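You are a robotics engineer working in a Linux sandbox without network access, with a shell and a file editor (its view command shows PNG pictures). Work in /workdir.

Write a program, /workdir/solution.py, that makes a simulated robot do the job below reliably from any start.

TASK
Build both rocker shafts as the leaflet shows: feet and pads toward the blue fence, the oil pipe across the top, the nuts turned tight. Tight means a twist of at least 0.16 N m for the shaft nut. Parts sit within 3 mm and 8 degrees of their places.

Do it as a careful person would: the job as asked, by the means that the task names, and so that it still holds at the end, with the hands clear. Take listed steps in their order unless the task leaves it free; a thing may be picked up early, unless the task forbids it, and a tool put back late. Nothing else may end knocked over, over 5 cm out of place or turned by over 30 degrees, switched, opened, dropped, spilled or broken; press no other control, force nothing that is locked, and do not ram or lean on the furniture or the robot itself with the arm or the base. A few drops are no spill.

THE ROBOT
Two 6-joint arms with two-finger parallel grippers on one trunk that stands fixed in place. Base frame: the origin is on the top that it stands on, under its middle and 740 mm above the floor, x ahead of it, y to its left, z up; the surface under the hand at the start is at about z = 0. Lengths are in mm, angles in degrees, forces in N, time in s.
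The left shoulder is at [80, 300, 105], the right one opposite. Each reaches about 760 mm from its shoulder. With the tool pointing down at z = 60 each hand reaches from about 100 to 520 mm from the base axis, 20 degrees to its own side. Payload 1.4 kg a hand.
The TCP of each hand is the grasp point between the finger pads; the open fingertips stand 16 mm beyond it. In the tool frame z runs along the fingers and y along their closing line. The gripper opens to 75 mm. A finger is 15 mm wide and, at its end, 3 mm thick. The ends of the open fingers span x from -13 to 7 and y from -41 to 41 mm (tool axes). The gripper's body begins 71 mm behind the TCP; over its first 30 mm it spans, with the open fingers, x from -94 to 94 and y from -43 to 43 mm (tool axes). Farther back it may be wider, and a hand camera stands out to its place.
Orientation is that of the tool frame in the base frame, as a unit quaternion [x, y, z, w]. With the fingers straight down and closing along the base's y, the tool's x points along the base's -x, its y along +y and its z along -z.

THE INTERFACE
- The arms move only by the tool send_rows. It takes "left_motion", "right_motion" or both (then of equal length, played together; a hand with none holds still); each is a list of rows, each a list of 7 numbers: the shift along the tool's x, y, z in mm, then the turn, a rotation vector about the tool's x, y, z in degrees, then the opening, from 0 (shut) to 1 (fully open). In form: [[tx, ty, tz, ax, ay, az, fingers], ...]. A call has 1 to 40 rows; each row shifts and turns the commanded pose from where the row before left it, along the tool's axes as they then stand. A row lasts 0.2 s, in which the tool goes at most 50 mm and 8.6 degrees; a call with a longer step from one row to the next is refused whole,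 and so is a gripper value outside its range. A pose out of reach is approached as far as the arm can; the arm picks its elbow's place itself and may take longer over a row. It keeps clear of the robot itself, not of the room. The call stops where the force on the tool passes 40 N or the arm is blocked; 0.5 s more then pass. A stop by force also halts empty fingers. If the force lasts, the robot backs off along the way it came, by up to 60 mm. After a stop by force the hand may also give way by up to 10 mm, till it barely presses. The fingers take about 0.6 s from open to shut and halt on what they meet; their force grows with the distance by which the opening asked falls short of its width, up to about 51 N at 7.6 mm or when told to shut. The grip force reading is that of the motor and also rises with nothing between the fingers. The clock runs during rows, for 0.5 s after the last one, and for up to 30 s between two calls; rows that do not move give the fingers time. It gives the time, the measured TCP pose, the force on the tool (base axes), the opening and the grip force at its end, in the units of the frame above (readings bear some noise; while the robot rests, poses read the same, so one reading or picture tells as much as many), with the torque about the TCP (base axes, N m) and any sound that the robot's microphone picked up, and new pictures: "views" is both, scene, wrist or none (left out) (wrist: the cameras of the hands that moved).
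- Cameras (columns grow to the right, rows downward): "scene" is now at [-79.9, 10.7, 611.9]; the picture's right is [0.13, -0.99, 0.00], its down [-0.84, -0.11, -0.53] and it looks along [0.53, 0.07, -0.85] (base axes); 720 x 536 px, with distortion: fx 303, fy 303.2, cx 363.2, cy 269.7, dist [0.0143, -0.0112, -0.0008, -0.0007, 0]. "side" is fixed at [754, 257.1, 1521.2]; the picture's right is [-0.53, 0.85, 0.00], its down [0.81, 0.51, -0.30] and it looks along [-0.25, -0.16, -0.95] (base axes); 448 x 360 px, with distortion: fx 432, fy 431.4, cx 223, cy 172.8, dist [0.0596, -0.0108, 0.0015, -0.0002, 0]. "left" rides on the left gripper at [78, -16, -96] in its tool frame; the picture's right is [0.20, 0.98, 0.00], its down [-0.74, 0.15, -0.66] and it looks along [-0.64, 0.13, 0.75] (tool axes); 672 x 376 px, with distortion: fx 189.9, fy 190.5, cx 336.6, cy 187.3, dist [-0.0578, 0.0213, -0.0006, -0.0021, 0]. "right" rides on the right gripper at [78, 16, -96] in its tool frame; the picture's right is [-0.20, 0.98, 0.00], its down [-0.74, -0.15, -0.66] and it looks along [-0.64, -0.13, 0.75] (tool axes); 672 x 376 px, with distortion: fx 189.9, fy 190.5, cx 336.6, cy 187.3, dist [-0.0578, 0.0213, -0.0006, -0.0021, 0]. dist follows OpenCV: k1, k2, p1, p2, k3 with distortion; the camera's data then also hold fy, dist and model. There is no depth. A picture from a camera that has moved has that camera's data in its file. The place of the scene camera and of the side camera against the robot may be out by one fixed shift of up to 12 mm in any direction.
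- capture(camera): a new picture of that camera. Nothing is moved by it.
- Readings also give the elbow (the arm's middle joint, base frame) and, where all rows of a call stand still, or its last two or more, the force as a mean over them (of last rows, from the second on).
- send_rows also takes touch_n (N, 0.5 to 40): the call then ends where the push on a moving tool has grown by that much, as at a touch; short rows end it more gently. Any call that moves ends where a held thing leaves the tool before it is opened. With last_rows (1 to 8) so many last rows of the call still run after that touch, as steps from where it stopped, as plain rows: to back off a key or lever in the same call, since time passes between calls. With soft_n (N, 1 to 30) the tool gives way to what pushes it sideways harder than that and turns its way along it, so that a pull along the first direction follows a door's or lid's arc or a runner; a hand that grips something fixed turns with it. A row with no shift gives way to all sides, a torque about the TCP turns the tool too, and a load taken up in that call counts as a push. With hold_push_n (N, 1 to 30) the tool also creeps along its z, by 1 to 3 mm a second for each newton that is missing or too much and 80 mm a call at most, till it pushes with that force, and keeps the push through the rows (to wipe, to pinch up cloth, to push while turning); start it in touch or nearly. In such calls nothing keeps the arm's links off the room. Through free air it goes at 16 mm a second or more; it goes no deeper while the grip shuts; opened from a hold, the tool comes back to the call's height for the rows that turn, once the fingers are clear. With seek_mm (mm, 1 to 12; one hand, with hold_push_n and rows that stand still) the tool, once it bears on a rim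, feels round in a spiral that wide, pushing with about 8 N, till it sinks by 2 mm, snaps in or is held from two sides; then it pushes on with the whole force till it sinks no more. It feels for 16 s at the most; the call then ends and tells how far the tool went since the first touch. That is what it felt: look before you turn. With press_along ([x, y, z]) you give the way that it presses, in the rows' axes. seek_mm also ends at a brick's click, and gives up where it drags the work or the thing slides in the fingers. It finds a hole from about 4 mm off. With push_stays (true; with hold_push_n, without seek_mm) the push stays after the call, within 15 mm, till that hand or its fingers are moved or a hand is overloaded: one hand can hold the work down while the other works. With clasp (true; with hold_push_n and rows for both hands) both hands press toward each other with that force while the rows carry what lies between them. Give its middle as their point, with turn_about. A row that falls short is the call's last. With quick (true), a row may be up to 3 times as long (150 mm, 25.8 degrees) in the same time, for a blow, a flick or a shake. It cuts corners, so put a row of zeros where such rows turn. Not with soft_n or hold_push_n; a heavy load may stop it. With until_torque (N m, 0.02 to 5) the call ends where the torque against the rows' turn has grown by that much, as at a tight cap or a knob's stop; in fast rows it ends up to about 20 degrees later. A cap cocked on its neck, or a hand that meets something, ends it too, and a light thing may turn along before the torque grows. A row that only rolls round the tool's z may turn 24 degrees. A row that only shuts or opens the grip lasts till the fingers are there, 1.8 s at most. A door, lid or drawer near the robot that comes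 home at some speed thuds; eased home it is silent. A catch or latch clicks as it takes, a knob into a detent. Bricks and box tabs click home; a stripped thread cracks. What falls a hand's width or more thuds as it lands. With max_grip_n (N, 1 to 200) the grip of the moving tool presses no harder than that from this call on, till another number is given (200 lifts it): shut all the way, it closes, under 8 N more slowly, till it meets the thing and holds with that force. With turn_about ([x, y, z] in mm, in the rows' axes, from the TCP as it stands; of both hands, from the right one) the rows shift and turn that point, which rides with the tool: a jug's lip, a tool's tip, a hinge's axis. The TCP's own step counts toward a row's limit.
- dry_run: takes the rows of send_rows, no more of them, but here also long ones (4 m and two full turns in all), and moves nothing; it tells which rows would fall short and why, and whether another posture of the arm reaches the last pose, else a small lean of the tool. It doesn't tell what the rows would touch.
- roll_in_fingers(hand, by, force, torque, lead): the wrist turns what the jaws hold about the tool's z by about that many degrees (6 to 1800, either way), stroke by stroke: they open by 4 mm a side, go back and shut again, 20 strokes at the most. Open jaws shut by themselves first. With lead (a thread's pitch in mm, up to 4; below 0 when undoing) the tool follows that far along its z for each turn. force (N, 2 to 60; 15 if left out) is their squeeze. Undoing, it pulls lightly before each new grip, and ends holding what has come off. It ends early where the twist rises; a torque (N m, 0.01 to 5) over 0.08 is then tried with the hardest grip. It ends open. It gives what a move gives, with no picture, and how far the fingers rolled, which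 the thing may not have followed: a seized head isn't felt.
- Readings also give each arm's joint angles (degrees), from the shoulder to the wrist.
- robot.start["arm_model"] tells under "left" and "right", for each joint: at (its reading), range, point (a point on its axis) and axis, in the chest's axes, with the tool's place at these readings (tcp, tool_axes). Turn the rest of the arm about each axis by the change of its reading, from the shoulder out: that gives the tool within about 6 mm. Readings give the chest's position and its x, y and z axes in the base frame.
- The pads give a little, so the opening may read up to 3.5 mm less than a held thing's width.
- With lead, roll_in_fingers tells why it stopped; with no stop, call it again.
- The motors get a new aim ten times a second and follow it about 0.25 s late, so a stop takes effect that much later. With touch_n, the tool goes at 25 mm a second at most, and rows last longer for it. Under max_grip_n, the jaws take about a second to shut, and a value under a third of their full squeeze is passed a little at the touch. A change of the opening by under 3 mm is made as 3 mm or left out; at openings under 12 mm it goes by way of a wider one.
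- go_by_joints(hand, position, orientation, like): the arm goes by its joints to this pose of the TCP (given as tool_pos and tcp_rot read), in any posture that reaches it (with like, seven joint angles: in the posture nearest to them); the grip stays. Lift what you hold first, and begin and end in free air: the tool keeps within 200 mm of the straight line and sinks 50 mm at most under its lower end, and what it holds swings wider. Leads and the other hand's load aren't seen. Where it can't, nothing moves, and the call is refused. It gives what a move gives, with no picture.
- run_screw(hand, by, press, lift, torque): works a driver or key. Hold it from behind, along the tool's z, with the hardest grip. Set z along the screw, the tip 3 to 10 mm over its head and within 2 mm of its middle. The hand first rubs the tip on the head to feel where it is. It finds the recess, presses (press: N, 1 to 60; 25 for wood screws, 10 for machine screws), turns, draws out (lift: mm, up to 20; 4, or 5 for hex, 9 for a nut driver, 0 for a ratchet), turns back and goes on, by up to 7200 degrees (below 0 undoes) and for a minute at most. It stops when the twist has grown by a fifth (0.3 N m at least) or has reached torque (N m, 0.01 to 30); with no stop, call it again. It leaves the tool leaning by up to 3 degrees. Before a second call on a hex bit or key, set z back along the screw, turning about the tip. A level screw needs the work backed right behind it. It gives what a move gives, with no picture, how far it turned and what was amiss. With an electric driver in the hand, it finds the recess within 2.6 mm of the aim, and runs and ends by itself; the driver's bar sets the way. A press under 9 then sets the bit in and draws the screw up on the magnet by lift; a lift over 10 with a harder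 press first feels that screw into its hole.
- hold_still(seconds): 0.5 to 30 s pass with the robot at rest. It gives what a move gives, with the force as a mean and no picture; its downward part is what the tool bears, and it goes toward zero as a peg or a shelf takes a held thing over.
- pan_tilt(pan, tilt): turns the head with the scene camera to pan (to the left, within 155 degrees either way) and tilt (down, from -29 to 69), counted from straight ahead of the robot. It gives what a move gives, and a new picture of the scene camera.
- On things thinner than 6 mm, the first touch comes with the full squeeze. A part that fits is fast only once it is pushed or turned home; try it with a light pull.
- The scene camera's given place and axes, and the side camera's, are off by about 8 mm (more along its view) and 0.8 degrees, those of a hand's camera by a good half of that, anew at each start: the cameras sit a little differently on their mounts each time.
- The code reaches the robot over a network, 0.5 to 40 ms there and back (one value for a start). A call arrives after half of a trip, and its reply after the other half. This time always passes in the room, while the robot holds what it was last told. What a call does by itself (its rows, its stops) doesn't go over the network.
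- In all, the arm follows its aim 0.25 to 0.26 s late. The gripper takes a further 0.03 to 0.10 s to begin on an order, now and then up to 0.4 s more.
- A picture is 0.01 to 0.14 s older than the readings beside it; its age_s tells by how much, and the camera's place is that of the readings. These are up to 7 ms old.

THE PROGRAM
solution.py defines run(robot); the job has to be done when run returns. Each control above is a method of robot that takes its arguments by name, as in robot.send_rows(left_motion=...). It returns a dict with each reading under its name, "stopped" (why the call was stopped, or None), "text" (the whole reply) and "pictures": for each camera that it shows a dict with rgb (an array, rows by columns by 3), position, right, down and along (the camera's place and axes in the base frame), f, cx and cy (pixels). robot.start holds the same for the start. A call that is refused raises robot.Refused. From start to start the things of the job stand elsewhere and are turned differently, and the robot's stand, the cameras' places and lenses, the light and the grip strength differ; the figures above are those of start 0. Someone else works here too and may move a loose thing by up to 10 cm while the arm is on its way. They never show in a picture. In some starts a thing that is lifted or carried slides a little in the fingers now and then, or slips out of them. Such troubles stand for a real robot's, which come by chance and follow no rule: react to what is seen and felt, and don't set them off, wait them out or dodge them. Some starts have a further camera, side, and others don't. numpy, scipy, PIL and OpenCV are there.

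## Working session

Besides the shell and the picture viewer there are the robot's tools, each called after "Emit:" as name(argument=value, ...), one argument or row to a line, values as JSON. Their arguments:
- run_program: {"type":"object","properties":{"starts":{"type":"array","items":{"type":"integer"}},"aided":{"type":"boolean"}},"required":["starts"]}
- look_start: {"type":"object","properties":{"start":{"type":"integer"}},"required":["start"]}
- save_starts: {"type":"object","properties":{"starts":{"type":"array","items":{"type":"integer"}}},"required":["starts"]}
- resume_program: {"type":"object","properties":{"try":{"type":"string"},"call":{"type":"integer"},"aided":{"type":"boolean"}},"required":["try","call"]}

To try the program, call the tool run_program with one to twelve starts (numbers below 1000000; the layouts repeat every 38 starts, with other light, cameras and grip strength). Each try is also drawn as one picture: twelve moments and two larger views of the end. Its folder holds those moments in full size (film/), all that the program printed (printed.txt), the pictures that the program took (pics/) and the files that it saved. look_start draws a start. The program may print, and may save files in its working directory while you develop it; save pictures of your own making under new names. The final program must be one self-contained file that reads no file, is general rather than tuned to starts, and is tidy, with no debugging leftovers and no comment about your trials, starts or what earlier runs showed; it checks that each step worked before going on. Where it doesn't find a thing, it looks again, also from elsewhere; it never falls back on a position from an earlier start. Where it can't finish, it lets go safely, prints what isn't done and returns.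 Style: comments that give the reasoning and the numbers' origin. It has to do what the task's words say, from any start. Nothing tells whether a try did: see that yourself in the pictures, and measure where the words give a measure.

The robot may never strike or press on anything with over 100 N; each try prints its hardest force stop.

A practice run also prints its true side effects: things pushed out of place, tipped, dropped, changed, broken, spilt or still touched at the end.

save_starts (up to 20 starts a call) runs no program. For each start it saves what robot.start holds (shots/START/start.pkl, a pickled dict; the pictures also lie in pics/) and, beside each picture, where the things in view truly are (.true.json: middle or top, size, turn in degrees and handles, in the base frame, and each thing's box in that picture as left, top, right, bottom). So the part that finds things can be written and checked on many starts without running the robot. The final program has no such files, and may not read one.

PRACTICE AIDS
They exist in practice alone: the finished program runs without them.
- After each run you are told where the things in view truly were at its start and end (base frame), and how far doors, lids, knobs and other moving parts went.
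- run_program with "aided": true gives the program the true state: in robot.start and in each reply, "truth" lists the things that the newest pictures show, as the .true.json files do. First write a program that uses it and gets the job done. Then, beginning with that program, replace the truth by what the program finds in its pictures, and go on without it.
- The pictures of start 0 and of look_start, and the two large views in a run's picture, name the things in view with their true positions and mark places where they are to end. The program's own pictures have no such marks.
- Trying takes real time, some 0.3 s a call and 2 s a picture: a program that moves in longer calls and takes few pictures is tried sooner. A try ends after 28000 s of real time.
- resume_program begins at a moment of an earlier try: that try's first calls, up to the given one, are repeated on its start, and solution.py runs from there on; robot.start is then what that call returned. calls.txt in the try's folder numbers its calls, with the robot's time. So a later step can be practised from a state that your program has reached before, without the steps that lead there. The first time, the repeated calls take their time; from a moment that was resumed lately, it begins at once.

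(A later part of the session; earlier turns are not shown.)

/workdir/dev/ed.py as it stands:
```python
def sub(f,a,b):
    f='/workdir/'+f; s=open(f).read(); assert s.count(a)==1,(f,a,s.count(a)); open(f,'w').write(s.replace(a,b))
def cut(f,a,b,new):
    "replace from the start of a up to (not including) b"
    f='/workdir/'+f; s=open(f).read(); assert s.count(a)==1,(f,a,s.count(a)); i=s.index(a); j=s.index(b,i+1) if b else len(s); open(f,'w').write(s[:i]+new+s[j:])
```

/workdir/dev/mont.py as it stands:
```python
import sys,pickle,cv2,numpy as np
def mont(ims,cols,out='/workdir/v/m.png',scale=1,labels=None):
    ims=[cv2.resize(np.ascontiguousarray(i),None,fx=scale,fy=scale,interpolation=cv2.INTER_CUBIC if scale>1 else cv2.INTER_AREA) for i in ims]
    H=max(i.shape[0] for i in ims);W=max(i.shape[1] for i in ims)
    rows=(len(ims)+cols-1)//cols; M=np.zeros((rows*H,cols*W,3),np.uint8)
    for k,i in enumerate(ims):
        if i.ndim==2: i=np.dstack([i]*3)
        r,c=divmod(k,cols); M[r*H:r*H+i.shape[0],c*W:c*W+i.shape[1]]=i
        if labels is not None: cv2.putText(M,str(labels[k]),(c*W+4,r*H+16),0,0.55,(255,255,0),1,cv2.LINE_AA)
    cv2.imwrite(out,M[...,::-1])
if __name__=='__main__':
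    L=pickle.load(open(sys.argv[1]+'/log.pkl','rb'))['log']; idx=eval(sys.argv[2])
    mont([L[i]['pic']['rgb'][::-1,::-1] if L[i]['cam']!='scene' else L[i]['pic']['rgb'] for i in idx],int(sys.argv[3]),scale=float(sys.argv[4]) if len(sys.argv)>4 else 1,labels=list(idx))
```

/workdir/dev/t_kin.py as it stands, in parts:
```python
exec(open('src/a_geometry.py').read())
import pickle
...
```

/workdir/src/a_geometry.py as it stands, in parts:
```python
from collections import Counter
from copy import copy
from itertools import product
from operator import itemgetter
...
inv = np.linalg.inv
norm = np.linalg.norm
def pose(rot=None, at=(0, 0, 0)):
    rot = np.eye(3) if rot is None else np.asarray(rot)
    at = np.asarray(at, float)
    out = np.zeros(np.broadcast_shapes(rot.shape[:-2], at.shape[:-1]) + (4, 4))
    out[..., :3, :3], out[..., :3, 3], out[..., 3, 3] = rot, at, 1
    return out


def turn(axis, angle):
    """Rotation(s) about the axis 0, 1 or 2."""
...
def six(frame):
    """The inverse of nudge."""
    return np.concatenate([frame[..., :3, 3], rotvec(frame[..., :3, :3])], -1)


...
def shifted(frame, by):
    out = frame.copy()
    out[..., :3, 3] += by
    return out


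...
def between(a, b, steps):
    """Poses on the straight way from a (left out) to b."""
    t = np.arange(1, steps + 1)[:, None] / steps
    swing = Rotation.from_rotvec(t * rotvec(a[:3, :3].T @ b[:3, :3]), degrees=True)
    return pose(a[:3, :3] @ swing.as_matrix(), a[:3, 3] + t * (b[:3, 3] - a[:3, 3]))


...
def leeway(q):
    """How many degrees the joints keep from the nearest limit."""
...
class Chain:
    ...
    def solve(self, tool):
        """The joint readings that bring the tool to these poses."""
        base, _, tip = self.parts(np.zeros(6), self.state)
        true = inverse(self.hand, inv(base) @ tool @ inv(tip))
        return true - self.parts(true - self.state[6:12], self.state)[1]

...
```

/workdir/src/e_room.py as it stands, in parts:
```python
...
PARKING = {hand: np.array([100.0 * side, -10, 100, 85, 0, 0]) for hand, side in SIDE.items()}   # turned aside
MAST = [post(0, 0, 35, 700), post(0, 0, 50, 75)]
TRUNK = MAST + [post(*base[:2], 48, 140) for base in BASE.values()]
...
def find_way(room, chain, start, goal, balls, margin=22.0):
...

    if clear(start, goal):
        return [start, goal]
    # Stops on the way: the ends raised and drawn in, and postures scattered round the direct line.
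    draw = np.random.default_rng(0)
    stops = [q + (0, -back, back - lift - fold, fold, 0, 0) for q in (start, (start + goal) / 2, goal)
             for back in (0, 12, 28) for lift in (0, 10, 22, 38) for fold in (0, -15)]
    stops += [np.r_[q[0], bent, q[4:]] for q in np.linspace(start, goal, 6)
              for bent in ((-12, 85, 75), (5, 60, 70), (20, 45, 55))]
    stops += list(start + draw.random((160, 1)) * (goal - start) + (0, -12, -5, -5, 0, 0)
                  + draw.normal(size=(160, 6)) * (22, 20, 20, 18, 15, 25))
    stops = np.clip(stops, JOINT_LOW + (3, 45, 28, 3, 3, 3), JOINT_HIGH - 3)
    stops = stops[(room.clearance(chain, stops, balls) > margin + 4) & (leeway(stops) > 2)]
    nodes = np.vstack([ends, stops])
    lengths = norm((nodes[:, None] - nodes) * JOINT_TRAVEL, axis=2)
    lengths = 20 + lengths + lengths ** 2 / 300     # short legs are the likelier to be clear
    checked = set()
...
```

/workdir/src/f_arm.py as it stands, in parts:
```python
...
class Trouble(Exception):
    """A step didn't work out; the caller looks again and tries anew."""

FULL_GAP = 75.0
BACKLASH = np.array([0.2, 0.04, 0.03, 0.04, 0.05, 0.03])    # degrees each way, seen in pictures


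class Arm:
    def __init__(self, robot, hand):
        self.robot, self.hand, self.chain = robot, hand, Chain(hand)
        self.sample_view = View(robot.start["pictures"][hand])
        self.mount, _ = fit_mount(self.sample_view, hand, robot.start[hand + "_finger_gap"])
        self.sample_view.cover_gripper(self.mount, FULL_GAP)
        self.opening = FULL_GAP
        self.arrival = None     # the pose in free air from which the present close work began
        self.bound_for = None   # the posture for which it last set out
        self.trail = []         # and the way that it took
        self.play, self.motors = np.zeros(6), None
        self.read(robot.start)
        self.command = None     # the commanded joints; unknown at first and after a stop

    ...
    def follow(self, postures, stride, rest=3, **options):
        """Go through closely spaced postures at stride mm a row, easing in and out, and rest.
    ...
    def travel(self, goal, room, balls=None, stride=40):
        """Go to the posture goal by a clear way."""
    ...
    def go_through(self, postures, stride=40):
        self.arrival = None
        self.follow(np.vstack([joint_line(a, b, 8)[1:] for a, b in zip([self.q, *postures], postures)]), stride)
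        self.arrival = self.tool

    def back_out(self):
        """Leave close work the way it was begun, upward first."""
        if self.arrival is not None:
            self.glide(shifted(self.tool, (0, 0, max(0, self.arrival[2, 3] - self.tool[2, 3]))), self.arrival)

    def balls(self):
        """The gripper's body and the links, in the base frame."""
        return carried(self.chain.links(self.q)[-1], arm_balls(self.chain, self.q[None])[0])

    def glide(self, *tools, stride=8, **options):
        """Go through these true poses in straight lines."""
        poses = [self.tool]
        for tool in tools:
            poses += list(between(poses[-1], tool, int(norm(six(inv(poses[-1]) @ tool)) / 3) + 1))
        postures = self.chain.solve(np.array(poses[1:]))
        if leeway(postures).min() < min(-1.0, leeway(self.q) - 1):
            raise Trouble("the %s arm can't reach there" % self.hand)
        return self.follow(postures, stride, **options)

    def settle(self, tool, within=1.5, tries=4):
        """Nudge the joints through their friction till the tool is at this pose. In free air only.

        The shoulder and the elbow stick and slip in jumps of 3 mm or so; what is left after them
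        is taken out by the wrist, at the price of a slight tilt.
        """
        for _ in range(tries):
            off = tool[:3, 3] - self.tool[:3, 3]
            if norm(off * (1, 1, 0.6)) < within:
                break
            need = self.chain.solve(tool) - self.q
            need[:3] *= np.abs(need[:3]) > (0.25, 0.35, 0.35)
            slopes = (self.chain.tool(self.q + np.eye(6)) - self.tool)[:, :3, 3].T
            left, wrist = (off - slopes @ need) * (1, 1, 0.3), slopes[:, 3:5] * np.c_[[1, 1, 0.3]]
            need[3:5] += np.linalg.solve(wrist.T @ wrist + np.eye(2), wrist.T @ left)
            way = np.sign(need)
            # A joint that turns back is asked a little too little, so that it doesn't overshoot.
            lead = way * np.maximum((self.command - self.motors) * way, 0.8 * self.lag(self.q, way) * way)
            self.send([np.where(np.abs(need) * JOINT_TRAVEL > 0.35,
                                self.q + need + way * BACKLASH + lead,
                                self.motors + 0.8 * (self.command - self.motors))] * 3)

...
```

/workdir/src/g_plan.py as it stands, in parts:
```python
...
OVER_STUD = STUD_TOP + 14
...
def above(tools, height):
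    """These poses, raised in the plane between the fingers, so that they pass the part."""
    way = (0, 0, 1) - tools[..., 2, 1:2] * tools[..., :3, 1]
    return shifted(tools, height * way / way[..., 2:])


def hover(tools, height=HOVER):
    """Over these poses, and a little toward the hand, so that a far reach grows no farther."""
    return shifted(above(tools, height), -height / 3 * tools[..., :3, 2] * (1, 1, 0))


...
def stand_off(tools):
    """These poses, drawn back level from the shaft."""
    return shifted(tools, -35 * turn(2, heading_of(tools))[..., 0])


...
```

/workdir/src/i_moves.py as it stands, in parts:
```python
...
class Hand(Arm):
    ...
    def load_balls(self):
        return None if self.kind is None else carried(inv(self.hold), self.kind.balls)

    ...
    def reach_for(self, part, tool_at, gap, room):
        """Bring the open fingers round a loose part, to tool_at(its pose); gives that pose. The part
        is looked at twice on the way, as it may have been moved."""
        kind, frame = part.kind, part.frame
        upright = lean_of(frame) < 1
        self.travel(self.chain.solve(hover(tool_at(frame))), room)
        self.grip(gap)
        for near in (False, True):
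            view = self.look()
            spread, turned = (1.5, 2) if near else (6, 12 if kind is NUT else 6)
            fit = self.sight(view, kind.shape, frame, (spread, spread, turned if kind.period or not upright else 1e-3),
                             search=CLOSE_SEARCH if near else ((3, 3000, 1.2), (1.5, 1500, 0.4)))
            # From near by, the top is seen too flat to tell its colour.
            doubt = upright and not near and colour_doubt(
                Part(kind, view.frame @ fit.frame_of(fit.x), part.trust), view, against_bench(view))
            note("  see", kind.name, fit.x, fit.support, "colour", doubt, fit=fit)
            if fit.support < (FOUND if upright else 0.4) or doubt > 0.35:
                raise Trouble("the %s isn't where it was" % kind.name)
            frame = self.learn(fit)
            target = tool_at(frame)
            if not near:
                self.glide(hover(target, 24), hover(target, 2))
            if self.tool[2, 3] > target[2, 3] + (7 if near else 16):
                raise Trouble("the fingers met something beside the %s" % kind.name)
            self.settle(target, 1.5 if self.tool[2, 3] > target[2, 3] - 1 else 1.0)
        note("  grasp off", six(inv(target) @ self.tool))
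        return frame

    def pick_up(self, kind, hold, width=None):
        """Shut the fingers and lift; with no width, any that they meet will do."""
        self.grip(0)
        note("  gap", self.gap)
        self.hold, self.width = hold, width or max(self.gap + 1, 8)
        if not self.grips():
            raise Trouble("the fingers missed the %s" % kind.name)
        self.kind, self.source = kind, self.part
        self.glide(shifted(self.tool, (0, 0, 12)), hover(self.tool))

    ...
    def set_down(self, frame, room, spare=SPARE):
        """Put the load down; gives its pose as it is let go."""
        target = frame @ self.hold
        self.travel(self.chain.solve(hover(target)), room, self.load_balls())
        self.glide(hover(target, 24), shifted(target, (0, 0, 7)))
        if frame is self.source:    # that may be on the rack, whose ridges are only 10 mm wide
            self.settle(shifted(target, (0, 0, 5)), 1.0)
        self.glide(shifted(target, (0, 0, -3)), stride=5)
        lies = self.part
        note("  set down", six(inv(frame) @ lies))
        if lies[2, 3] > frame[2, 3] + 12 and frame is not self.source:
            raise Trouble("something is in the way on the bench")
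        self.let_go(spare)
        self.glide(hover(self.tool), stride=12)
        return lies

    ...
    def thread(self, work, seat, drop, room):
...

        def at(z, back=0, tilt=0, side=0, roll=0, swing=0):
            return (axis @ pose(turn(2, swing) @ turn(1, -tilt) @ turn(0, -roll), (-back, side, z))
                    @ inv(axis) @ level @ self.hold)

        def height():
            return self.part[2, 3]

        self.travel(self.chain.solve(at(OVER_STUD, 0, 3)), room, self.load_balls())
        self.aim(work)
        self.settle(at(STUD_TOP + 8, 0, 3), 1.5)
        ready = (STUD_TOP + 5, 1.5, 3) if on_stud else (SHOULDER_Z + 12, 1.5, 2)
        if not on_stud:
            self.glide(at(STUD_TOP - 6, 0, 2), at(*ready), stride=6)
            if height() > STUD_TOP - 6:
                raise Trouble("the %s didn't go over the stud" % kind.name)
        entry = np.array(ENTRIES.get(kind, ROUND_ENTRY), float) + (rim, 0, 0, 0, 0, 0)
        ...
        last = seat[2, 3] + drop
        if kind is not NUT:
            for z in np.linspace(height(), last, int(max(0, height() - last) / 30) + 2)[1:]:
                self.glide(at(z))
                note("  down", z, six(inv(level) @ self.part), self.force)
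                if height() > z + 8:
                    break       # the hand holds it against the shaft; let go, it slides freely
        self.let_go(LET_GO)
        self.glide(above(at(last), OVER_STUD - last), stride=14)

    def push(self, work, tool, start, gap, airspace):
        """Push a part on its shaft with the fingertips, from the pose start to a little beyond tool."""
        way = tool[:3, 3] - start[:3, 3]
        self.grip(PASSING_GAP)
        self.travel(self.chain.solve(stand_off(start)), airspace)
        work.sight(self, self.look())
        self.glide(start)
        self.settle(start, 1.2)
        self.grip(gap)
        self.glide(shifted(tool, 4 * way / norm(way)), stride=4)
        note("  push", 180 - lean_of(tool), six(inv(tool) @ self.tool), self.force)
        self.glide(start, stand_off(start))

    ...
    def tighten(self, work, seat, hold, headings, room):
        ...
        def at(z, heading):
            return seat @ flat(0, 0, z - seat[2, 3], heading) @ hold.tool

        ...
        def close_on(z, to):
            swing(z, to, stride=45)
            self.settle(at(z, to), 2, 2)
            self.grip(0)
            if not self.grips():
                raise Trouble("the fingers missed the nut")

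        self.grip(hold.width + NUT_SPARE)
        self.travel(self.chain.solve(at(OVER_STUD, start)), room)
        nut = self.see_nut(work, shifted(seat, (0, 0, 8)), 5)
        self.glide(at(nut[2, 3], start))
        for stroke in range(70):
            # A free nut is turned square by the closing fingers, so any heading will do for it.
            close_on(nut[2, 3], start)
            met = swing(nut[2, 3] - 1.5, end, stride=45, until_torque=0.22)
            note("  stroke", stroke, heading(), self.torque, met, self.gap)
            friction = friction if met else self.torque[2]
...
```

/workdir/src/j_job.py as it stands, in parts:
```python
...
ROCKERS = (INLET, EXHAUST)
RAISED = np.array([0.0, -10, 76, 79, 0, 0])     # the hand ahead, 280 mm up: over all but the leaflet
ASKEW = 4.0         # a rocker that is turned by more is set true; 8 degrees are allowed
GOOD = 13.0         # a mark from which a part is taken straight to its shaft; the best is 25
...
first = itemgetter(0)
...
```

```bash
cd /workdir/dev; cat h.py mk2.sh all.sh ed.py ctx.sh; wc -l sim.py
```

```text
# ---- dev harness
import pickle,time,io,zlib,traceback
np.set_printoptions(suppress=True,linewidth=200,precision=1)
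LOG=[]; CALLS=[]; NOTES=[]; SNAP={}
def note(*a,fit=None,parts=None):
    if parts is not None and hasattr(parts[0],'log'):
        l=parts[0].log; l['mask']=np.packbits(parts[0].mask); l['frame']=parts[0].frame.copy(); l['tag']+=' find'
        l['px']=np.vstack([np.zeros((0,2))]+[parts[0].project(place(p.frame,p.kind.shape.points[::2])) for p in parts[1]]); l['found']=[(p.kind.name,p.frame,p.trust,p.features) for p in parts[1]]
    s=' '.join('%.2f'%x if isinstance(x,(float,np.floating)) else str(x) for x in a)
    NOTES.append('%4d p%-3d %s'%(CALLS[-1]['n'] if CALLS else 0,len(LOG)-1,s))
    if fit is not None and hasattr(fit.view,'log'):
        l=fit.view.log; l['px']=np.vstack([l.get('px',np.zeros((0,2))),fit.visible(fit.x)[1]]); l['tag']=(l['tag']+' '+str(a[0]).strip())[:28]
def look(self):
    p=self.robot.capture(camera=self.hand)['pictures'][self.hand]
    v=View(p); v.cover_gripper(self.mount,self.gap); v.frame=self.tool@self.mount
    p=dict(p); p['jpg']=cv2.imencode('.webp',p.pop('rgb'),[cv2.IMWRITE_WEBP_QUALITY,101])[1]
    LOG.append(dict(cam=self.hand,h=self.hand,tag='',pic=p,frame=v.frame.copy(),mount=self.mount,gap=self.gap,q=self.q.copy(),n=CALLS[-1]['n'],
       chain=dict(vars(self.chain)),kind=self.kind and self.kind.name,hold=self.hold)); v.log=LOG[-1]
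    return v
Arm.look=look
class Spy:
    def __init__(s,robot,n=0): s.r=robot; s.start=robot.start; s.Refused=robot.Refused; s.n=n
    def __getattr__(s,name):
        def call(**k):
            out=getattr(s.r,name)(**k); s.n+=name!='dry_run'
            CALLS.append(dict(n=s.n,name=name,args=k,out={a:b for a,b in out.items() if a!='pictures'}))
            if out.get('stopped'): note('STOP',out['stopped'])
            if 'scene' in out.get('pictures',{}):
                p=dict(out['pictures']['scene']); p['jpg']=cv2.imencode('.webp',p.pop('rgb'),[cv2.IMWRITE_WEBP_QUALITY,101])[1]; LOG.append(dict(cam='scene',tag='scene',pic=p,n=s.n))
            return out
        return call
_send=Arm.send
def send(self,commands,**o):
    try: return _send(self,commands,**o)
    finally: CALLS[-1].update(h=self.hand,cmds=np.array(commands),motors=self.motors.copy(),tool=self.tool)
Arm.send=send
CLS=lambda:{k:v for k,v in globals().items() if isinstance(v,type) and v.__module__==Arm.__module__}
def freeze(o):
    if isinstance(o,Kind): return ('@kind',o.name)
    if isinstance(o,Spy): return ('@robot',)
    if type(o).__name__ in CLS(): return ('@obj',type(o).__name__,id(o),{k:freeze(v) for k,v in vars(o).items() if k not in ('tones','slants','rgb','log')})
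    if isinstance(o,list): return [freeze(x) for x in o]
    if isinstance(o,dict): return {freeze(k):freeze(v) for k,v in o.items()}
    return o.copy() if isinstance(o,np.ndarray) else o
def thaw(o,robot,seen):
    if isinstance(o,tuple) and o and isinstance(o[0],str) and o[0][:1]=='@':
        if o[0]=='@kind': return [k for k in KINDS if k.name==o[1]][0]
        if o[0]=='@robot': return robot
        if o[2] not in seen: seen[o[2]]=x=object.__new__(CLS()[o[1]]); vars(x).update({k:thaw(v,robot,seen) for k,v in o[3].items()})
        return seen[o[2]]
    if isinstance(o,list): return [thaw(x,robot,seen) for x in o]
    if isinstance(o,dict): return {thaw(k,robot,seen):thaw(v,robot,seen) for k,v in o.items()}
    return o
def snap(job): SNAP[job.robot.n]=zlib.compress(pickle.dumps(freeze(job)),1); note('SNAP',job.robot.n,len(job.work.fitted),'clock',[c['out']['clock'] for c in CALLS if 'clock' in c['out']][-1:])
def restore(robot,run,n):
    job=thaw(pickle.loads(zlib.decompress(pickle.load(open('/workdir/runs/%s/log.pkl'%run,'rb'))['snap'][n])),robot,{})
    for a in job.arms.values(): a.command=None; a.bound_for=None; a.trail=[]
    vars(job).setdefault('setbacks',[]); vars(job).setdefault('lost_at',{}); vars(job).setdefault('last_place',None)
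    if job.bench.bare.shape!=BENCH.shape[:2]: old=job.bench; job.bench=Bench(job.work.fixture); job.bench.parts=old.parts; job.stale=True
    vars(job.bench).setdefault('odd',job.bench.bare&False)
    return job
def save(**k):
    pickle.dump(dict(log=LOG,calls=CALLS,snap=SNAP,**k),open('log.pkl','wb')); open('notes.txt','w').write('\n'.join(NOTES)+'\n')
_head=Job.head_view
def head_view(s,*a):
    v=_head(s,*a); v.log=LOG[-1]; return v
Job.head_view=head_view
_step,_run,_check=Job.step,run,Job.check_rockers
UPTO=99; RESUME=None; JOB=[]
def step(s,kind,shaft):
    JOB[:]=[s]; s.asked=getattr(s,'asked',0)+1
    if s.asked<=len(s.work.fitted): return
    if vars(s).pop('stale',0): s.overlook(s.head_views())
    snap(s)
    if len(s.work.fitted)>=UPTO: raise Trouble('enough')
    _step(s,kind,shaft)
def check(s):
    if s.asked<len(s.work.fitted): return []
    snap(s); return _check(s)
Job.step,Job.check_rockers=step,check
def run(robot):
    spy=Spy(robot,RESUME[1] if RESUME else 0)
    if RESUME:
        Job.__init__=lambda s,r:vars(s).update(vars(restore(r,*RESUME)),asked=0); Job.prepare=lambda s:None
    try: _run(spy)
    except Exception: note('CRASH',traceback.format_exc()); raise
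    finally: save(fixture=JOB and JOB[0].work.fixture,parts=JOB and [(p.kind.name,p.frame,p.trust) for p in JOB[0].bench.parts])
#!/bin/bash
cat /workdir/src/[a-y]_*.py "$@" > /workdir/solution.py
#!/bin/bash
cd /workdir/dev; export OMP_NUM_THREADS=1
echo "$@" | tr ' ' '\n' | xargs -P 2 -I{} sh -c 'python t12.py {} > /tmp/sim{}.txt 2>&1'
def sub(f,a,b):
    f='/workdir/'+f; s=open(f).read(); assert s.count(a)==1,(f,a,s.count(a)); open(f,'w').write(s.replace(a,b))
def cut(f,a,b,new):
    "replace from the start of a up to (not including) b"
    f='/workdir/'+f; s=open(f).read(); assert s.count(a)==1,(f,a,s.count(a)); i=s.index(a); j=s.index(b,i+1) if b else len(s); open(f,'w').write(s[:i]+new+s[j:])
#!/bin/bash
# ctx.sh run first last : notes between two call numbers
awk -v a=$2 -v b=$3 '$1>=a && $1<=b' /workdir/runs/$1/notes.txt | grep -v "${4:-  found}" | cut -c1-${5:-190}
86 sim.py
```

```bash
cd /workdir/dev; cat sim.py; cat lib.py
```

```text
# kinematic stand-in for the robot: no physics, no pictures
class Sim:
    class Refused(Exception): pass
    def __init__(s,st):
        s.start=st; s.job=None; s.t=0; s.strokes=0; s.rows=0; s.pics=0; s.gap={h:75. for h in SIDE}
        s.m={h:inverse(h,pose(Rotation.from_quat(st[h+'_tcp_rot']).as_matrix(),st[h+'_tool_pos'])) for h in SIDE}; s.c={h:forward(h,s.m[h]) for h in SIDE}
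    def reply(s,stopped=None):
        o=dict(stopped=stopped,clock=s.t,text='',pictures={})
        for h in SIDE:
            T=forward(h,s.m[h]); o.update({h+'_tool_pos':T[:3,3],h+'_tcp_rot':Rotation.from_matrix(T[:3,:3]).as_quat(),h+'_finger_gap':s.gap[h],h+'_wrist_force':[0,0,0],h+'_wrist_torque':[0,0,0.6 if s.strokes>=19 else 0.1]})
        return o
    def go_by_joints(s,hand,position,orientation,like): s.c[hand]=pose(Rotation.from_quat(orientation).as_matrix(),position); s.t+=0.7; return s.reply()
    def send_rows(s,until_torque=None,**k):
        for h in SIDE:
            a=s.job.arms[h]
            for r in k.get(h+'_motion',()):
                assert norm(r[:3])<=50 and norm(r[3:6])<=8.6 and 0<=r[6]<=1,r
                s.c[h]=s.c[h]@nudge(r[:6]); c=inverse(h,s.c[h]); s.m[h]=np.clip(s.m[h],c-a.lag(c,np.ones(6)),c-a.lag(c,-np.ones(6))); s.gap[h]=r[6]*75 if r[6] else getattr(a,'expect',a.width)-1; s.t+=0.2; s.rows+=1
        s.t+=0.5
        if until_torque:
            s.strokes=s.strokes%19+1
            if s.strokes==19: return s.reply('torque')
        return s.reply()
    def capture(s,camera): s.pics+=1; return dict(pictures={camera:s.start['pictures'][camera]})
    def pan_tilt(s,pan,tilt):
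        o=s.reply(); o['pictures']['scene']=s.start['pictures']['scene']; return o
NAME={'shaft pedestal':PEDESTAL,'thrust washer':WASHER,'inlet rocker':INLET,'exhaust rocker':EXHAUST,'spacer sleeve':SLEEVE,'oil pipe':PIPE,'shaft nut':NUT}
OFF={PEDESTAL:(0,6.2),INLET:(-8,1),EXHAUST:(-4,1)}
def true_parts(s):
    out=[]
    for t in ALLT[s%38]:
        k=NAME[t['name']]; o=OFF.get(k,(0,0)); out.append(Part(k,flat(*t['centre'][:2],t['foot_top_z'][0],t['yaw']+30*(k is NUT))@flat(-o[0],-o[1]),1.3))
    return out
def blind(s):
    global find_fixture
    F=pickle.load(open('/workdir/dev/fixtures.pkl','rb'))[s]
    find_fixture=lambda v:(0.8,F,np.eye(4))
    Fit.search=lambda s,*a,**k:s
    def refine(s,*a,**k):
        s.support,s.count=0.8,100
        return s
    Fit.refine=refine
    V=View(start(0)['pictures']['left'])
    def look(s): s.robot.r.pics+=1; V.frame=s.tool@s.mount; return V
    Arm.look=look
    globals()['colour_doubt']=lambda *a:0
    def see_nut(s,work,frame,spread): return shifted(frame,(0,0,5)) if spread>4 else shifted(frame,(0,0,158-frame[2,3])) if s.robot.r.strokes>=19 else frame
    Hand.see_nut=see_nut
    def take_in(b,view,c):
        if not hasattr(b,'done'):
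            b.done=1; b.parts=true_parts(s); n=[p for p in b.parts if p.kind is NUT][0]
            for d in np.random.default_rng(0).uniform(-120,120,(200,2)):
                p=Part(NUT,shifted(n.frame,(*d,0)),1.3); x=np.array([[*p.frame[:2,3],0,40]])
                if JOB[0].room().gaps(x,False)[0]>0 and p.frame[0,3]>120: b.parts.append(p); break
    Bench.take_in=take_in
    def head_views(j):
        if not hasattr(j,'v0'): j.v0=j.head_view(0,0)
        _hv(j); return [j.v0]
    _hv=Job.head_views; Job.head_views=head_views
    _init=Job.__init__
    def init(j,r): _init(j,r); r.r.job=j; JOB[:]=[j]
    Job.__init__=init
    _pick=Hand.pick_up
    def pick(a,kind,hold,width=None): a.expect=a.width=width or 17; _pick(a,kind,hold,width); del a.expect
    Hand.pick_up=pick
    _sv=Job.survey
    def survey(j,kind=None):
        for p in j.bench.parts: p.trust=1.3
        _sv(j,kind)
    Job.survey=survey
    _shift=Hand.shift
    def shift(a,part,pinches,k,goal,room):
        out=_shift(a,part,pinches,k,goal,room); JOB[0].bench.parts.append(Part(part.kind,flat(*goal[:2,3],0,yaw_of(goal)),2.0)); return out
    Hand.shift=shift
    def drag(a,part,tool,way,room,_d=Hand.drag):
        out=_d(a,part,tool,way,room); JOB[0].bench.parts.append(Part(part.kind,out,2.0)); return out
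    Hand.drag=drag
    def is_bare(b,balls):
        w=np.array([p.frame[:3,3] for p in true_parts(s) if p.kind is WASHER]); return (norm(balls[:,None,:3]-w,axis=2).min(1)>balls[:,3]+45)&(block_gaps(KEEP_OUT+MAST,balls)>0)
    Bench.is_bare=is_bare
    Job.examine=lambda j,kind,spots:None
    def step(j,kind,shaft,_s=Job.step):
        globals()['TRIES']=1
        try: _s(j,kind,shaft)
        except Trouble: j.recover(); j.work.add(Part(kind,j.work.seat(kind,shaft)),shaft)
    Job.step=step
import glob,pickle,json,sys,time
for _f in sorted(glob.glob('/workdir/src/[a-y]_*.py')): exec(compile(open(_f).read(),_f,'exec'))
sys.path.insert(0,'/workdir/dev')
from mont import mont
from edge import draw
np.set_printoptions(suppress=True,linewidth=170,precision=2)
def start(s): return pickle.load(open(f'/workdir/shots/{s}/start.pkl','rb'))
ALLT=pickle.load(open('/workdir/dev/allt.pkl','rb'))
class FakeRobot:
    Refused=Exception
    def __init__(s,start): s.start=start
def put(arm,pic,lag=None):
    """set an offline arm to the posture at which the picture was taken"""
    v=View(pic); m=inverse(arm.hand,v.frame@inv(nominal_mount(arm.hand))); arm.chain.moved(norm((m-arm.motors)*JOINT_TRAVEL)); arm.motors=m
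    arm.play=BACKLASH*np.clip((lag-m)/0.5,-1,1) if lag is not None else 0*m; arm.q=m-arm.play
    v.cover_gripper(arm.mount,arm.gap); v.frame=arm.tool@arm.mount; return v

def unpack(l):
    if 'jpg' in l['pic'] and 'rgb' not in l['pic']: l['pic']['rgb']=cv2.imdecode(l['pic']['jpg'],1)
    return l
def logview(l):
    v=View(unpack(l)['pic'])
    if l['cam']!='scene': v.cover_gripper(l['mount'],l['gap'])
    if 'frame' in l: v.frame=l['frame']
    if 'mask' in l: v.mask=np.unpackbits(l['mask'])[:v.mask.size].reshape(v.mask.shape)
    return v
def note(*a,**k): pass
```

```bash
cd /workdir/dev; cp -r ../src /tmp/src_ctx10; cat > /tmp/p.py <<'EOF'
from ed import *
# 1. compact posture for the swings
sub('src/j_job.py','RAISED = np.array([0.0, -10, 76, 79, 0, 0])     # the hand ahead, 280 mm up: over all but the leaflet\n','')
sub('src/e_room.py','''MAST = [post''','''RAISED = np.array([0.0, -30, 90, 85, 0, 0])     # the hand 280 mm up, and all within 215 mm of the base axis
MAST = [post''')
sub('src/e_room.py','for bent in ((-12, 85, 75), (5, 60, 70), (20, 45, 55))]','for bent in (RAISED[1:4], (-12, 85, 75), (5, 60, 70), (20, 45, 55))]')
# 2. leaning where out of reach
cut('src/f_arm.py','    def back_out(self):','    def balls(self):','''    def go_to(self, tool, room, balls=None, slack=SLACK):
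        self.travel(self.postures(tool[None], slack)[0], room, balls)

    def back_out(self):
        """Leave close work the way it was begun, upward first."""
        if self.arrival is not None:
            there, tool = self.arrival, self.chain.tool(self.arrival)
            with suppress(Trouble):
                self.glide(shifted(self.tool, (0, 0, max(0, tool[2, 3] - self.tool[2, 3]))), tool, slack=30)
                return
            self.go_through([there], 10)

''')
sub('src/f_arm.py','''stride)
        self.arrival = self.tool
''','''stride)
        self.arrival = postures[-1]
''')
sub('src/f_arm.py','self.arrival = None     # the pose in free air','self.arrival = None     # the posture in free air')
cut('src/f_arm.py','    def glide(self','    def settle(','''    def postures(self, tools, slack):
        """The joint angles for these true poses. Where one is out of reach, the tool leans by up to slack."""
        postures, least = self.chain.solve(tools), min(0.5, leeway(self.q))
        axes = turn(2, postures[-1, 0]).T
        for lean in np.linspace(0, slack, 16)[1:]:
            for swing in Rotation.from_rotvec(lean * np.vstack([axes, -axes]), degrees=True).as_matrix():
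                out = leeway(postures) < least
                if not out.any():
                    return postures
                postures[out] = self.chain.solve(pose(swing @ tools[out, :3, :3], tools[out, :3, 3]))
        raise Trouble("the %s arm can't reach there" % self.hand)

    def glide(self, *tools, stride=8, slack=SLACK, **options):
        """Go through these true poses in straight lines."""
        poses = [self.tool]
        for tool in tools:
            poses += list(between(poses[-1], tool, int(norm(six(inv(poses[-1]) @ tool)) / 3) + 1))
        return self.follow(self.postures(np.array(poses[1:]), slack), stride, **options)

''')
sub('src/f_arm.py','FULL_GAP = 75.0\n','FULL_GAP = 75.0\nSLACK = 4.0         # a lean of the tool that does no harm in close work\n')
sub('src/a_geometry.py','from copy import copy\n','from contextlib import suppress\nfrom copy import copy\n')
f='src/i_moves.py'
sub(f,'self.travel(self.chain.solve(hover(tool_at(frame))), room)','self.go_to(hover(tool_at(frame)), room)')
sub(f,'self.travel(self.chain.solve(at(OVER_STUD, 0, 3)), room, self.load_balls())','self.go_to(at(OVER_STUD, 0, 3), room, self.load_balls())')
sub(f,'self.travel(self.chain.solve(stand_off(start)), airspace)','self.go_to(stand_off(start), airspace)')
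sub(f,'self.travel(self.chain.solve(at(OVER_STUD, start)), room)','self.go_to(at(OVER_STUD, start), room)')
sub(f,'self.glide(shifted(self.tool, (0, 0, 12)), hover(self.tool))','self.glide(shifted(self.tool, (0, 0, 12)), hover(self.tool), slack=15)')
sub(f,'''        self.travel(self.chain.solve(hover(target)), room, self.load_balls())
        self.glide(hover(target, 24), shifted(target, (0, 0, 7)))''','''        # Let go leaning by 20 degrees, any part still falls upright.
        self.go_to(hover(target), room, self.load_balls(), 20)
        self.glide(hover(target, 24), shifted(target, (0, 0, 7)), slack=20)''')
sub(f,'self.glide(shifted(target, (0, 0, -3)), stride=5)','self.glide(shifted(target, (0, 0, -3)), stride=5, slack=20)')
sub(f,'self.glide(hover(self.tool), stride=12)','self.glide(hover(self.tool), stride=12, slack=30)')
sub(f,'self.glide(above(at(last), OVER_STUD - last), stride=14)','self.glide(above(at(last), OVER_STUD - last), stride=14, slack=15)')
EOF
python /tmp/p.py; cat loads.py entries.py; grep -n "slid" ../runs/030*/notes.txt | awk '{print $0}' | wc -l; sed -n 95,262p ../src/d_vision.py
```

```text
import glob,re,collections,sys,numpy as np
np.set_printoptions(suppress=True,precision=1,linewidth=200)
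R=collections.defaultdict(list)
for f in sorted(glob.glob('../runs/0*_start*/notes.txt')):
    if f[8:11]<sys.argv[1]: continue
    kind=None; acc=None
    for l in open(f):
        m=re.search(r' plan ([a-z ]+) \[',l)
        if m: kind=m.group(1); acc=None
        m=re.search(r'chosen .* pitch ([\d.]+)',l)
        if m: pitch=float(m.group(1)); acc=np.zeros(6)
        m=re.search(r'load \[(.*?)\]',l)
        if m and acc is not None: acc+=np.array(m.group(1).split(),float)
        m=re.search(r'entry \[(.*?)\]',l)
        if m and acc is not None: R[kind,round(pitch/5)*5].append(np.r_[acc,float(m.group(1).split()[2])-146]); acc=None
for k in sorted(R):
    v=np.array(R[k]); print(k,len(v),'mean',v.mean(0),'sd',v.std(0))
    if k[0]=='sleeve': print(v[:,[0,2,4,6]].T)
import glob,re,collections,sys,numpy as np
R=collections.defaultdict(list)
for f in sorted(glob.glob('../runs/0*_start*/notes.txt')):
    if f[8:11]<sys.argv[1]: continue
    kind=None; n=0
    for l in open(f):
        m=re.search(r' plan ([a-z ]+) \[',l)
        if m: kind=m.group(1); n=0
        m=re.search(r'entry \[(.*?)\]',l)
        if m and kind: R[kind].append((float(m.group(1).split()[2]),n,f[8:-10].replace('_start','/'))); n+=1
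for k,v in R.items():
    z=np.array([x[0] for x in v]); rim=176.1 if k in('nut','pipe') else 146
    print(k,len(v),sorted(collections.Counter((z-rim).round().astype(int).tolist()).items())); print('   ',[(round(a-rim,1),n,f) for a,n,f in v if a>rim-(5 if k=='nut' else 11)])
291
            gx = cv2.Sobel(self.tones, -1, 1, 0, scale=1 / 8)
            gy = cv2.Sobel(self.tones, -1, 0, 1, scale=1 / 8)
            xx, yy, xy = (gx * gx).sum(2), (gy * gy).sum(2), (gx * gy).sum(2)
            field = np.dstack([xx - yy, 2 * xy]) / (xx + yy + 0.03 ** 2)[..., None]
            self.slants[blur] = cv2.GaussianBlur(field, (0, 0), blur)
        return self.slants[blur]

    def steps(self, pixels, normals, reach):
        """The three strongest edges along each normal: their offsets (px) and strengths."""
        s = np.arange(-reach - 1, reach + 1.01, 0.5)
        line = pixels[:, None] + s[:, None] * normals[:, None]
        beside = (normals[:, ::-1] * [-1, 1])[:, None]
        profile = sum(sample(self.tones, line + k * beside) for k in (-1, 0, 1)) / 3
        rise = norm(profile[:, 2:] - profile[:, :-2], axis=2)
        a, b, c = rise[:, :-2], rise[:, 1:-1], rise[:, 2:]
        peaks = np.where((b > a) & (b >= c), b, 0)
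        offsets = s[2:-2] + 0.5 * np.clip(0.5 * (a - c) / np.minimum(a - 2 * b + c, -1e-6), -0.5, 0.5)
        best = np.argsort(-peaks, 1)[:, :3]
        return np.take_along_axis(offsets, best, 1), np.take_along_axis(peaks, best, 1)


def sample(image, pixels, how=cv2.INTER_LINEAR, outside=0):
    """The image's values at pixels[..., 2]."""
    points = np.asarray(pixels, np.float32).reshape(-1, 2)
    rows = np.zeros((len(points) // 1024 + 1, 1024, 2), np.float32)   # remap wants a 2-D block
    rows.reshape(-1, 2)[:len(points)] = points
    values = cv2.remap(image, rows, None, how, borderValue=outside)
    return values.reshape((-1,) + image.shape[2:])[:len(points)].reshape(
        np.shape(pixels)[:-1] + image.shape[2:])


class Fit:
    """Fits a shape's pose in the camera's frame, frame_of(x), to the edges of a view.

    x has the prior mean 0 and the given covariance. blockers are (shape, pose) pairs, in the
    shape's own frame, that may hide its edges.
    """

    def __init__(self, view, shape, frame_of, covariance, blockers=()):
        self.view, self.shape, self.frame_of, self.blockers = view, shape, frame_of, blockers
        self.prior = np.diag(np.square(covariance)) if np.ndim(covariance) == 1 else covariance
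        self.x = np.zeros(len(self.prior))
        self.support, self.count, self.information = 0.0, 0, 0 * self.prior
        self.matches = (np.zeros((0, 2)), np.zeros(0))

    def visible(self, x):
        """The edge points in sight, their pixels and their normals in the picture."""
        frame = self.frame_of(x)
        eye = inv(frame)[:3, 3]
        points, tangents = self.shape.edges(eye)
        seen = place(frame, points)
        pixels = self.view.pixels(seen)
        keep = (seen[:, 2] > 15) & self.view.shows(pixels)
        points, tangents, pixels = points[keep], tangents[keep], pixels[keep]
        keep = ~self.shape.hides(eye, points) & in_sight(eye, points, self.blockers, -0.7)
        run = self.view.pixels(place(frame, points + 0.1 * tangents)) - pixels
        run /= norm(run, axis=1)[:, None] + 1e-12
        return points[keep], pixels[keep], (run[:, ::-1] * [-1, 1])[keep]

    def search(self, rounds=((4, 3000, 1.2), (2.5, 1500, 0.5), (1.5, 1000, 0.2))):
        """Try poses drawn from the prior on blurred edges, ever closer round the best."""
        draw = np.random.default_rng(0)
        root = np.linalg.cholesky(self.prior)
        for blur, count, spread in rounds:
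            points, _, normals = self.visible(self.x)
            if len(points) < 8:
                break
            points, normals = points[::len(points) // 150 + 1], normals[::len(points) // 150 + 1]
            doubled = np.c_[normals[:, 0] ** 2 - normals[:, 1] ** 2, 2 * normals.prod(1)]
            tries = self.x + spread * draw.normal(size=(count, len(self.x))) @ root.T
            tries[0] = self.x
            pixels = self.view.pixels(place(self.frame_of(tries), points))
            score = (sample(self.view.slant(blur), pixels) * doubled).sum(2).mean(1)
            self.x = tries[score.argmax()]
        return self

    def refine(self, widths=(3, 2.2, 1.6, 1.2, 0.9, 0.7, 0.6, 0.6)):
        """Gauss-Newton steps; each point is drawn to the edges within a shrinking width (px)."""
        pull = inv(self.prior)
        for width in widths:
            points, pixels, normals = self.visible(self.x)
            self.count = len(points)
            if self.count < 8:
                self.support = 0.0
                break
            offsets, strengths = self.view.steps(pixels, normals, np.ceil(2.5 * width + 1))
            shares = np.minimum(strengths, 0.3) ** 2 * np.exp(-0.5 * (offsets / (1.5 * width)) ** 2)
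            total = shares.sum(1)
            miss = (shares * offsets).sum(1) / (total + 1e-9)
            trust = total / (total + 0.008)
            moved = self.view.pixels(place(self.frame_of(self.x + 0.01 * np.eye(len(self.x))), points))
            slope = ((moved - pixels) * normals).sum(2).T / 0.01
            # Neighbouring points err alike, so each counts as if it were twice as far off.
            weights = trust / (2 * width) ** 2
            self.information = slope.T @ (slope * weights[:, None])
            self.x = self.x + np.linalg.solve(self.information + pull,
                                              slope.T @ (weights * miss) - pull @ self.x)
            self.support, self.matches = trust.mean(), (pixels, trust)
        return self

    def evidence(self):
        """About how many pixels of edge the pose explains, less those that it wrongly expects."""
        pixels, trust = self.matches
        crowd = np.exp(-0.5 * (norm(pixels[:, None] - pixels, axis=2) / 1.2) ** 2).sum(1)
        return ((trust - 0.4) / crowd).sum()

    def covariance(self):
        return inv(self.information + inv(self.prior))


def nominal_mount(hand):
    """The hand camera's pose in the tool frame, as the readings have it."""
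    s = -SIDE[hand]
    u, _, v = np.linalg.svd([[-0.2026 * s, -0.7388, -0.6427], [0.9793, -0.1527 * s, -0.133 * s],
                             [0, -0.6563, 0.7545]])
    return pose(u @ v, (78, 16.3 * s, -96.9))


def fit_mount(view, hand, gap):
    """Where the camera truly sits on the hand, from the outline of the open fingers."""
    nominal = nominal_mount(hand)
    fit = Fit(view, finger_shape(gap), lambda x: inv(nominal @ nudge(x)),
              [2.8, 2.8, 6, 0.25, 0.25, 0.25]).search().refine()
    return nominal @ nudge(fit.x), fit.support


def colour_classes(view):
    """Masks of the bench's green, the fence's blue and what is dark."""
    bright, red, blue = np.moveaxis(cv2.GaussianBlur(view.tones, (0, 0), 1.0), -1, 0)
    greenish = (red < -0.2) & (blue < 0.05)
    level = [np.median(c[greenish]) if greenish.any() else 0 for c in (bright, red, blue)]
    is_blue = (blue - level[2] > 0.25) & (red - level[1] < 0.1)
    is_green = (np.abs(red - level[1]) < 0.2) & (np.abs(blue - level[2]) < 0.15)
    is_dark = (bright < level[0] - 0.35) & (red - level[1] > 0.2)
    return is_green, is_blue, is_dark


def find_fixture(view):
    """From a head camera picture: how well the fixture's edges are met, its pose, and the camera's error."""
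    green, blue, dark = colour_classes(view)
    count, labels, stats, middles = cv2.connectedComponentsWithStats(blue.astype(np.uint8))
    # Probes: blue on the fence's face, dark on the plate before it, green round the plate.
    probes = [(blue, [(x, 31, z) for x in (-125, -110, -30, -10, 10, 30, 95, 111)
                      for z in (40, 70, 100, 125, 141)]),
              (dark, [(x, y, 10) for x in (-128, -105, -25, 0, 25, 105) for y in (-38, -15, 15)]),
              (green, [(x, -55, 0) for x in range(-130, 131, 26)]
               + [(x, y, 0) for x in (-148, 138) for y in (-40, -15, 10)]
               + [(x, 36, 165) for x in range(-120, 111, 30)])]
    best = (0.0, None)
    for k in np.argsort(-stats[1:, cv2.CC_STAT_AREA])[:4] + 1:
        near = view.on_level([middles[k]], 80)[0]
        if stats[k, cv2.CC_STAT_AREA] < 150 or norm(near[:2]) > 1000:
            continue
        x, y, yaw = [g.ravel() for g in np.meshgrid(
            np.arange(-100, 101, 8.0), np.arange(-100, 101, 8.0), np.arange(-180, 1, 5.0))]
        frames = flat(near[0] + x, near[1] + y, 0, yaw)
        score = sum(sample(cv2.GaussianBlur(mask.astype(np.float32), (0, 0), 1.5),
                           view.project(place(frames, np.array(points, float)))).mean(1)
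                    for mask, points in probes)
        if score.max() > best[0]:
            best = (score.max(), frames[score.argmax()])
    if best[0] < 1.5:
        return 0.0, None, None
    # Free: the fixture's x, y and yaw, and the camera's own error (8 mm, 0.8 degrees).
    fit = Fit(view, fixture_shape(), lambda x: inv(view.frame @ nudge(x[..., 3:])) @ best[1]
              @ flat(x[..., 0], x[..., 1], 0, x[..., 2]), [10, 10, 4, 5, 5, 9, 0.5, 0.5, 0.5])
    fit.search(((2, 3000, 0.7), (1.2, 2000, 0.3))).refine((1.5, 1.2, 1, 0.8, 0.7, 0.6, 0.6))
    return fit.support, best[1] @ flat(*fit.x[:2], 0, fit.x[2]), nudge(fit.x[3:])Traceback (most recent call last):
  File "/tmp/p.py", line 1, in <module>
    from ed import *
ModuleNotFoundError: No module named 'ed'
```

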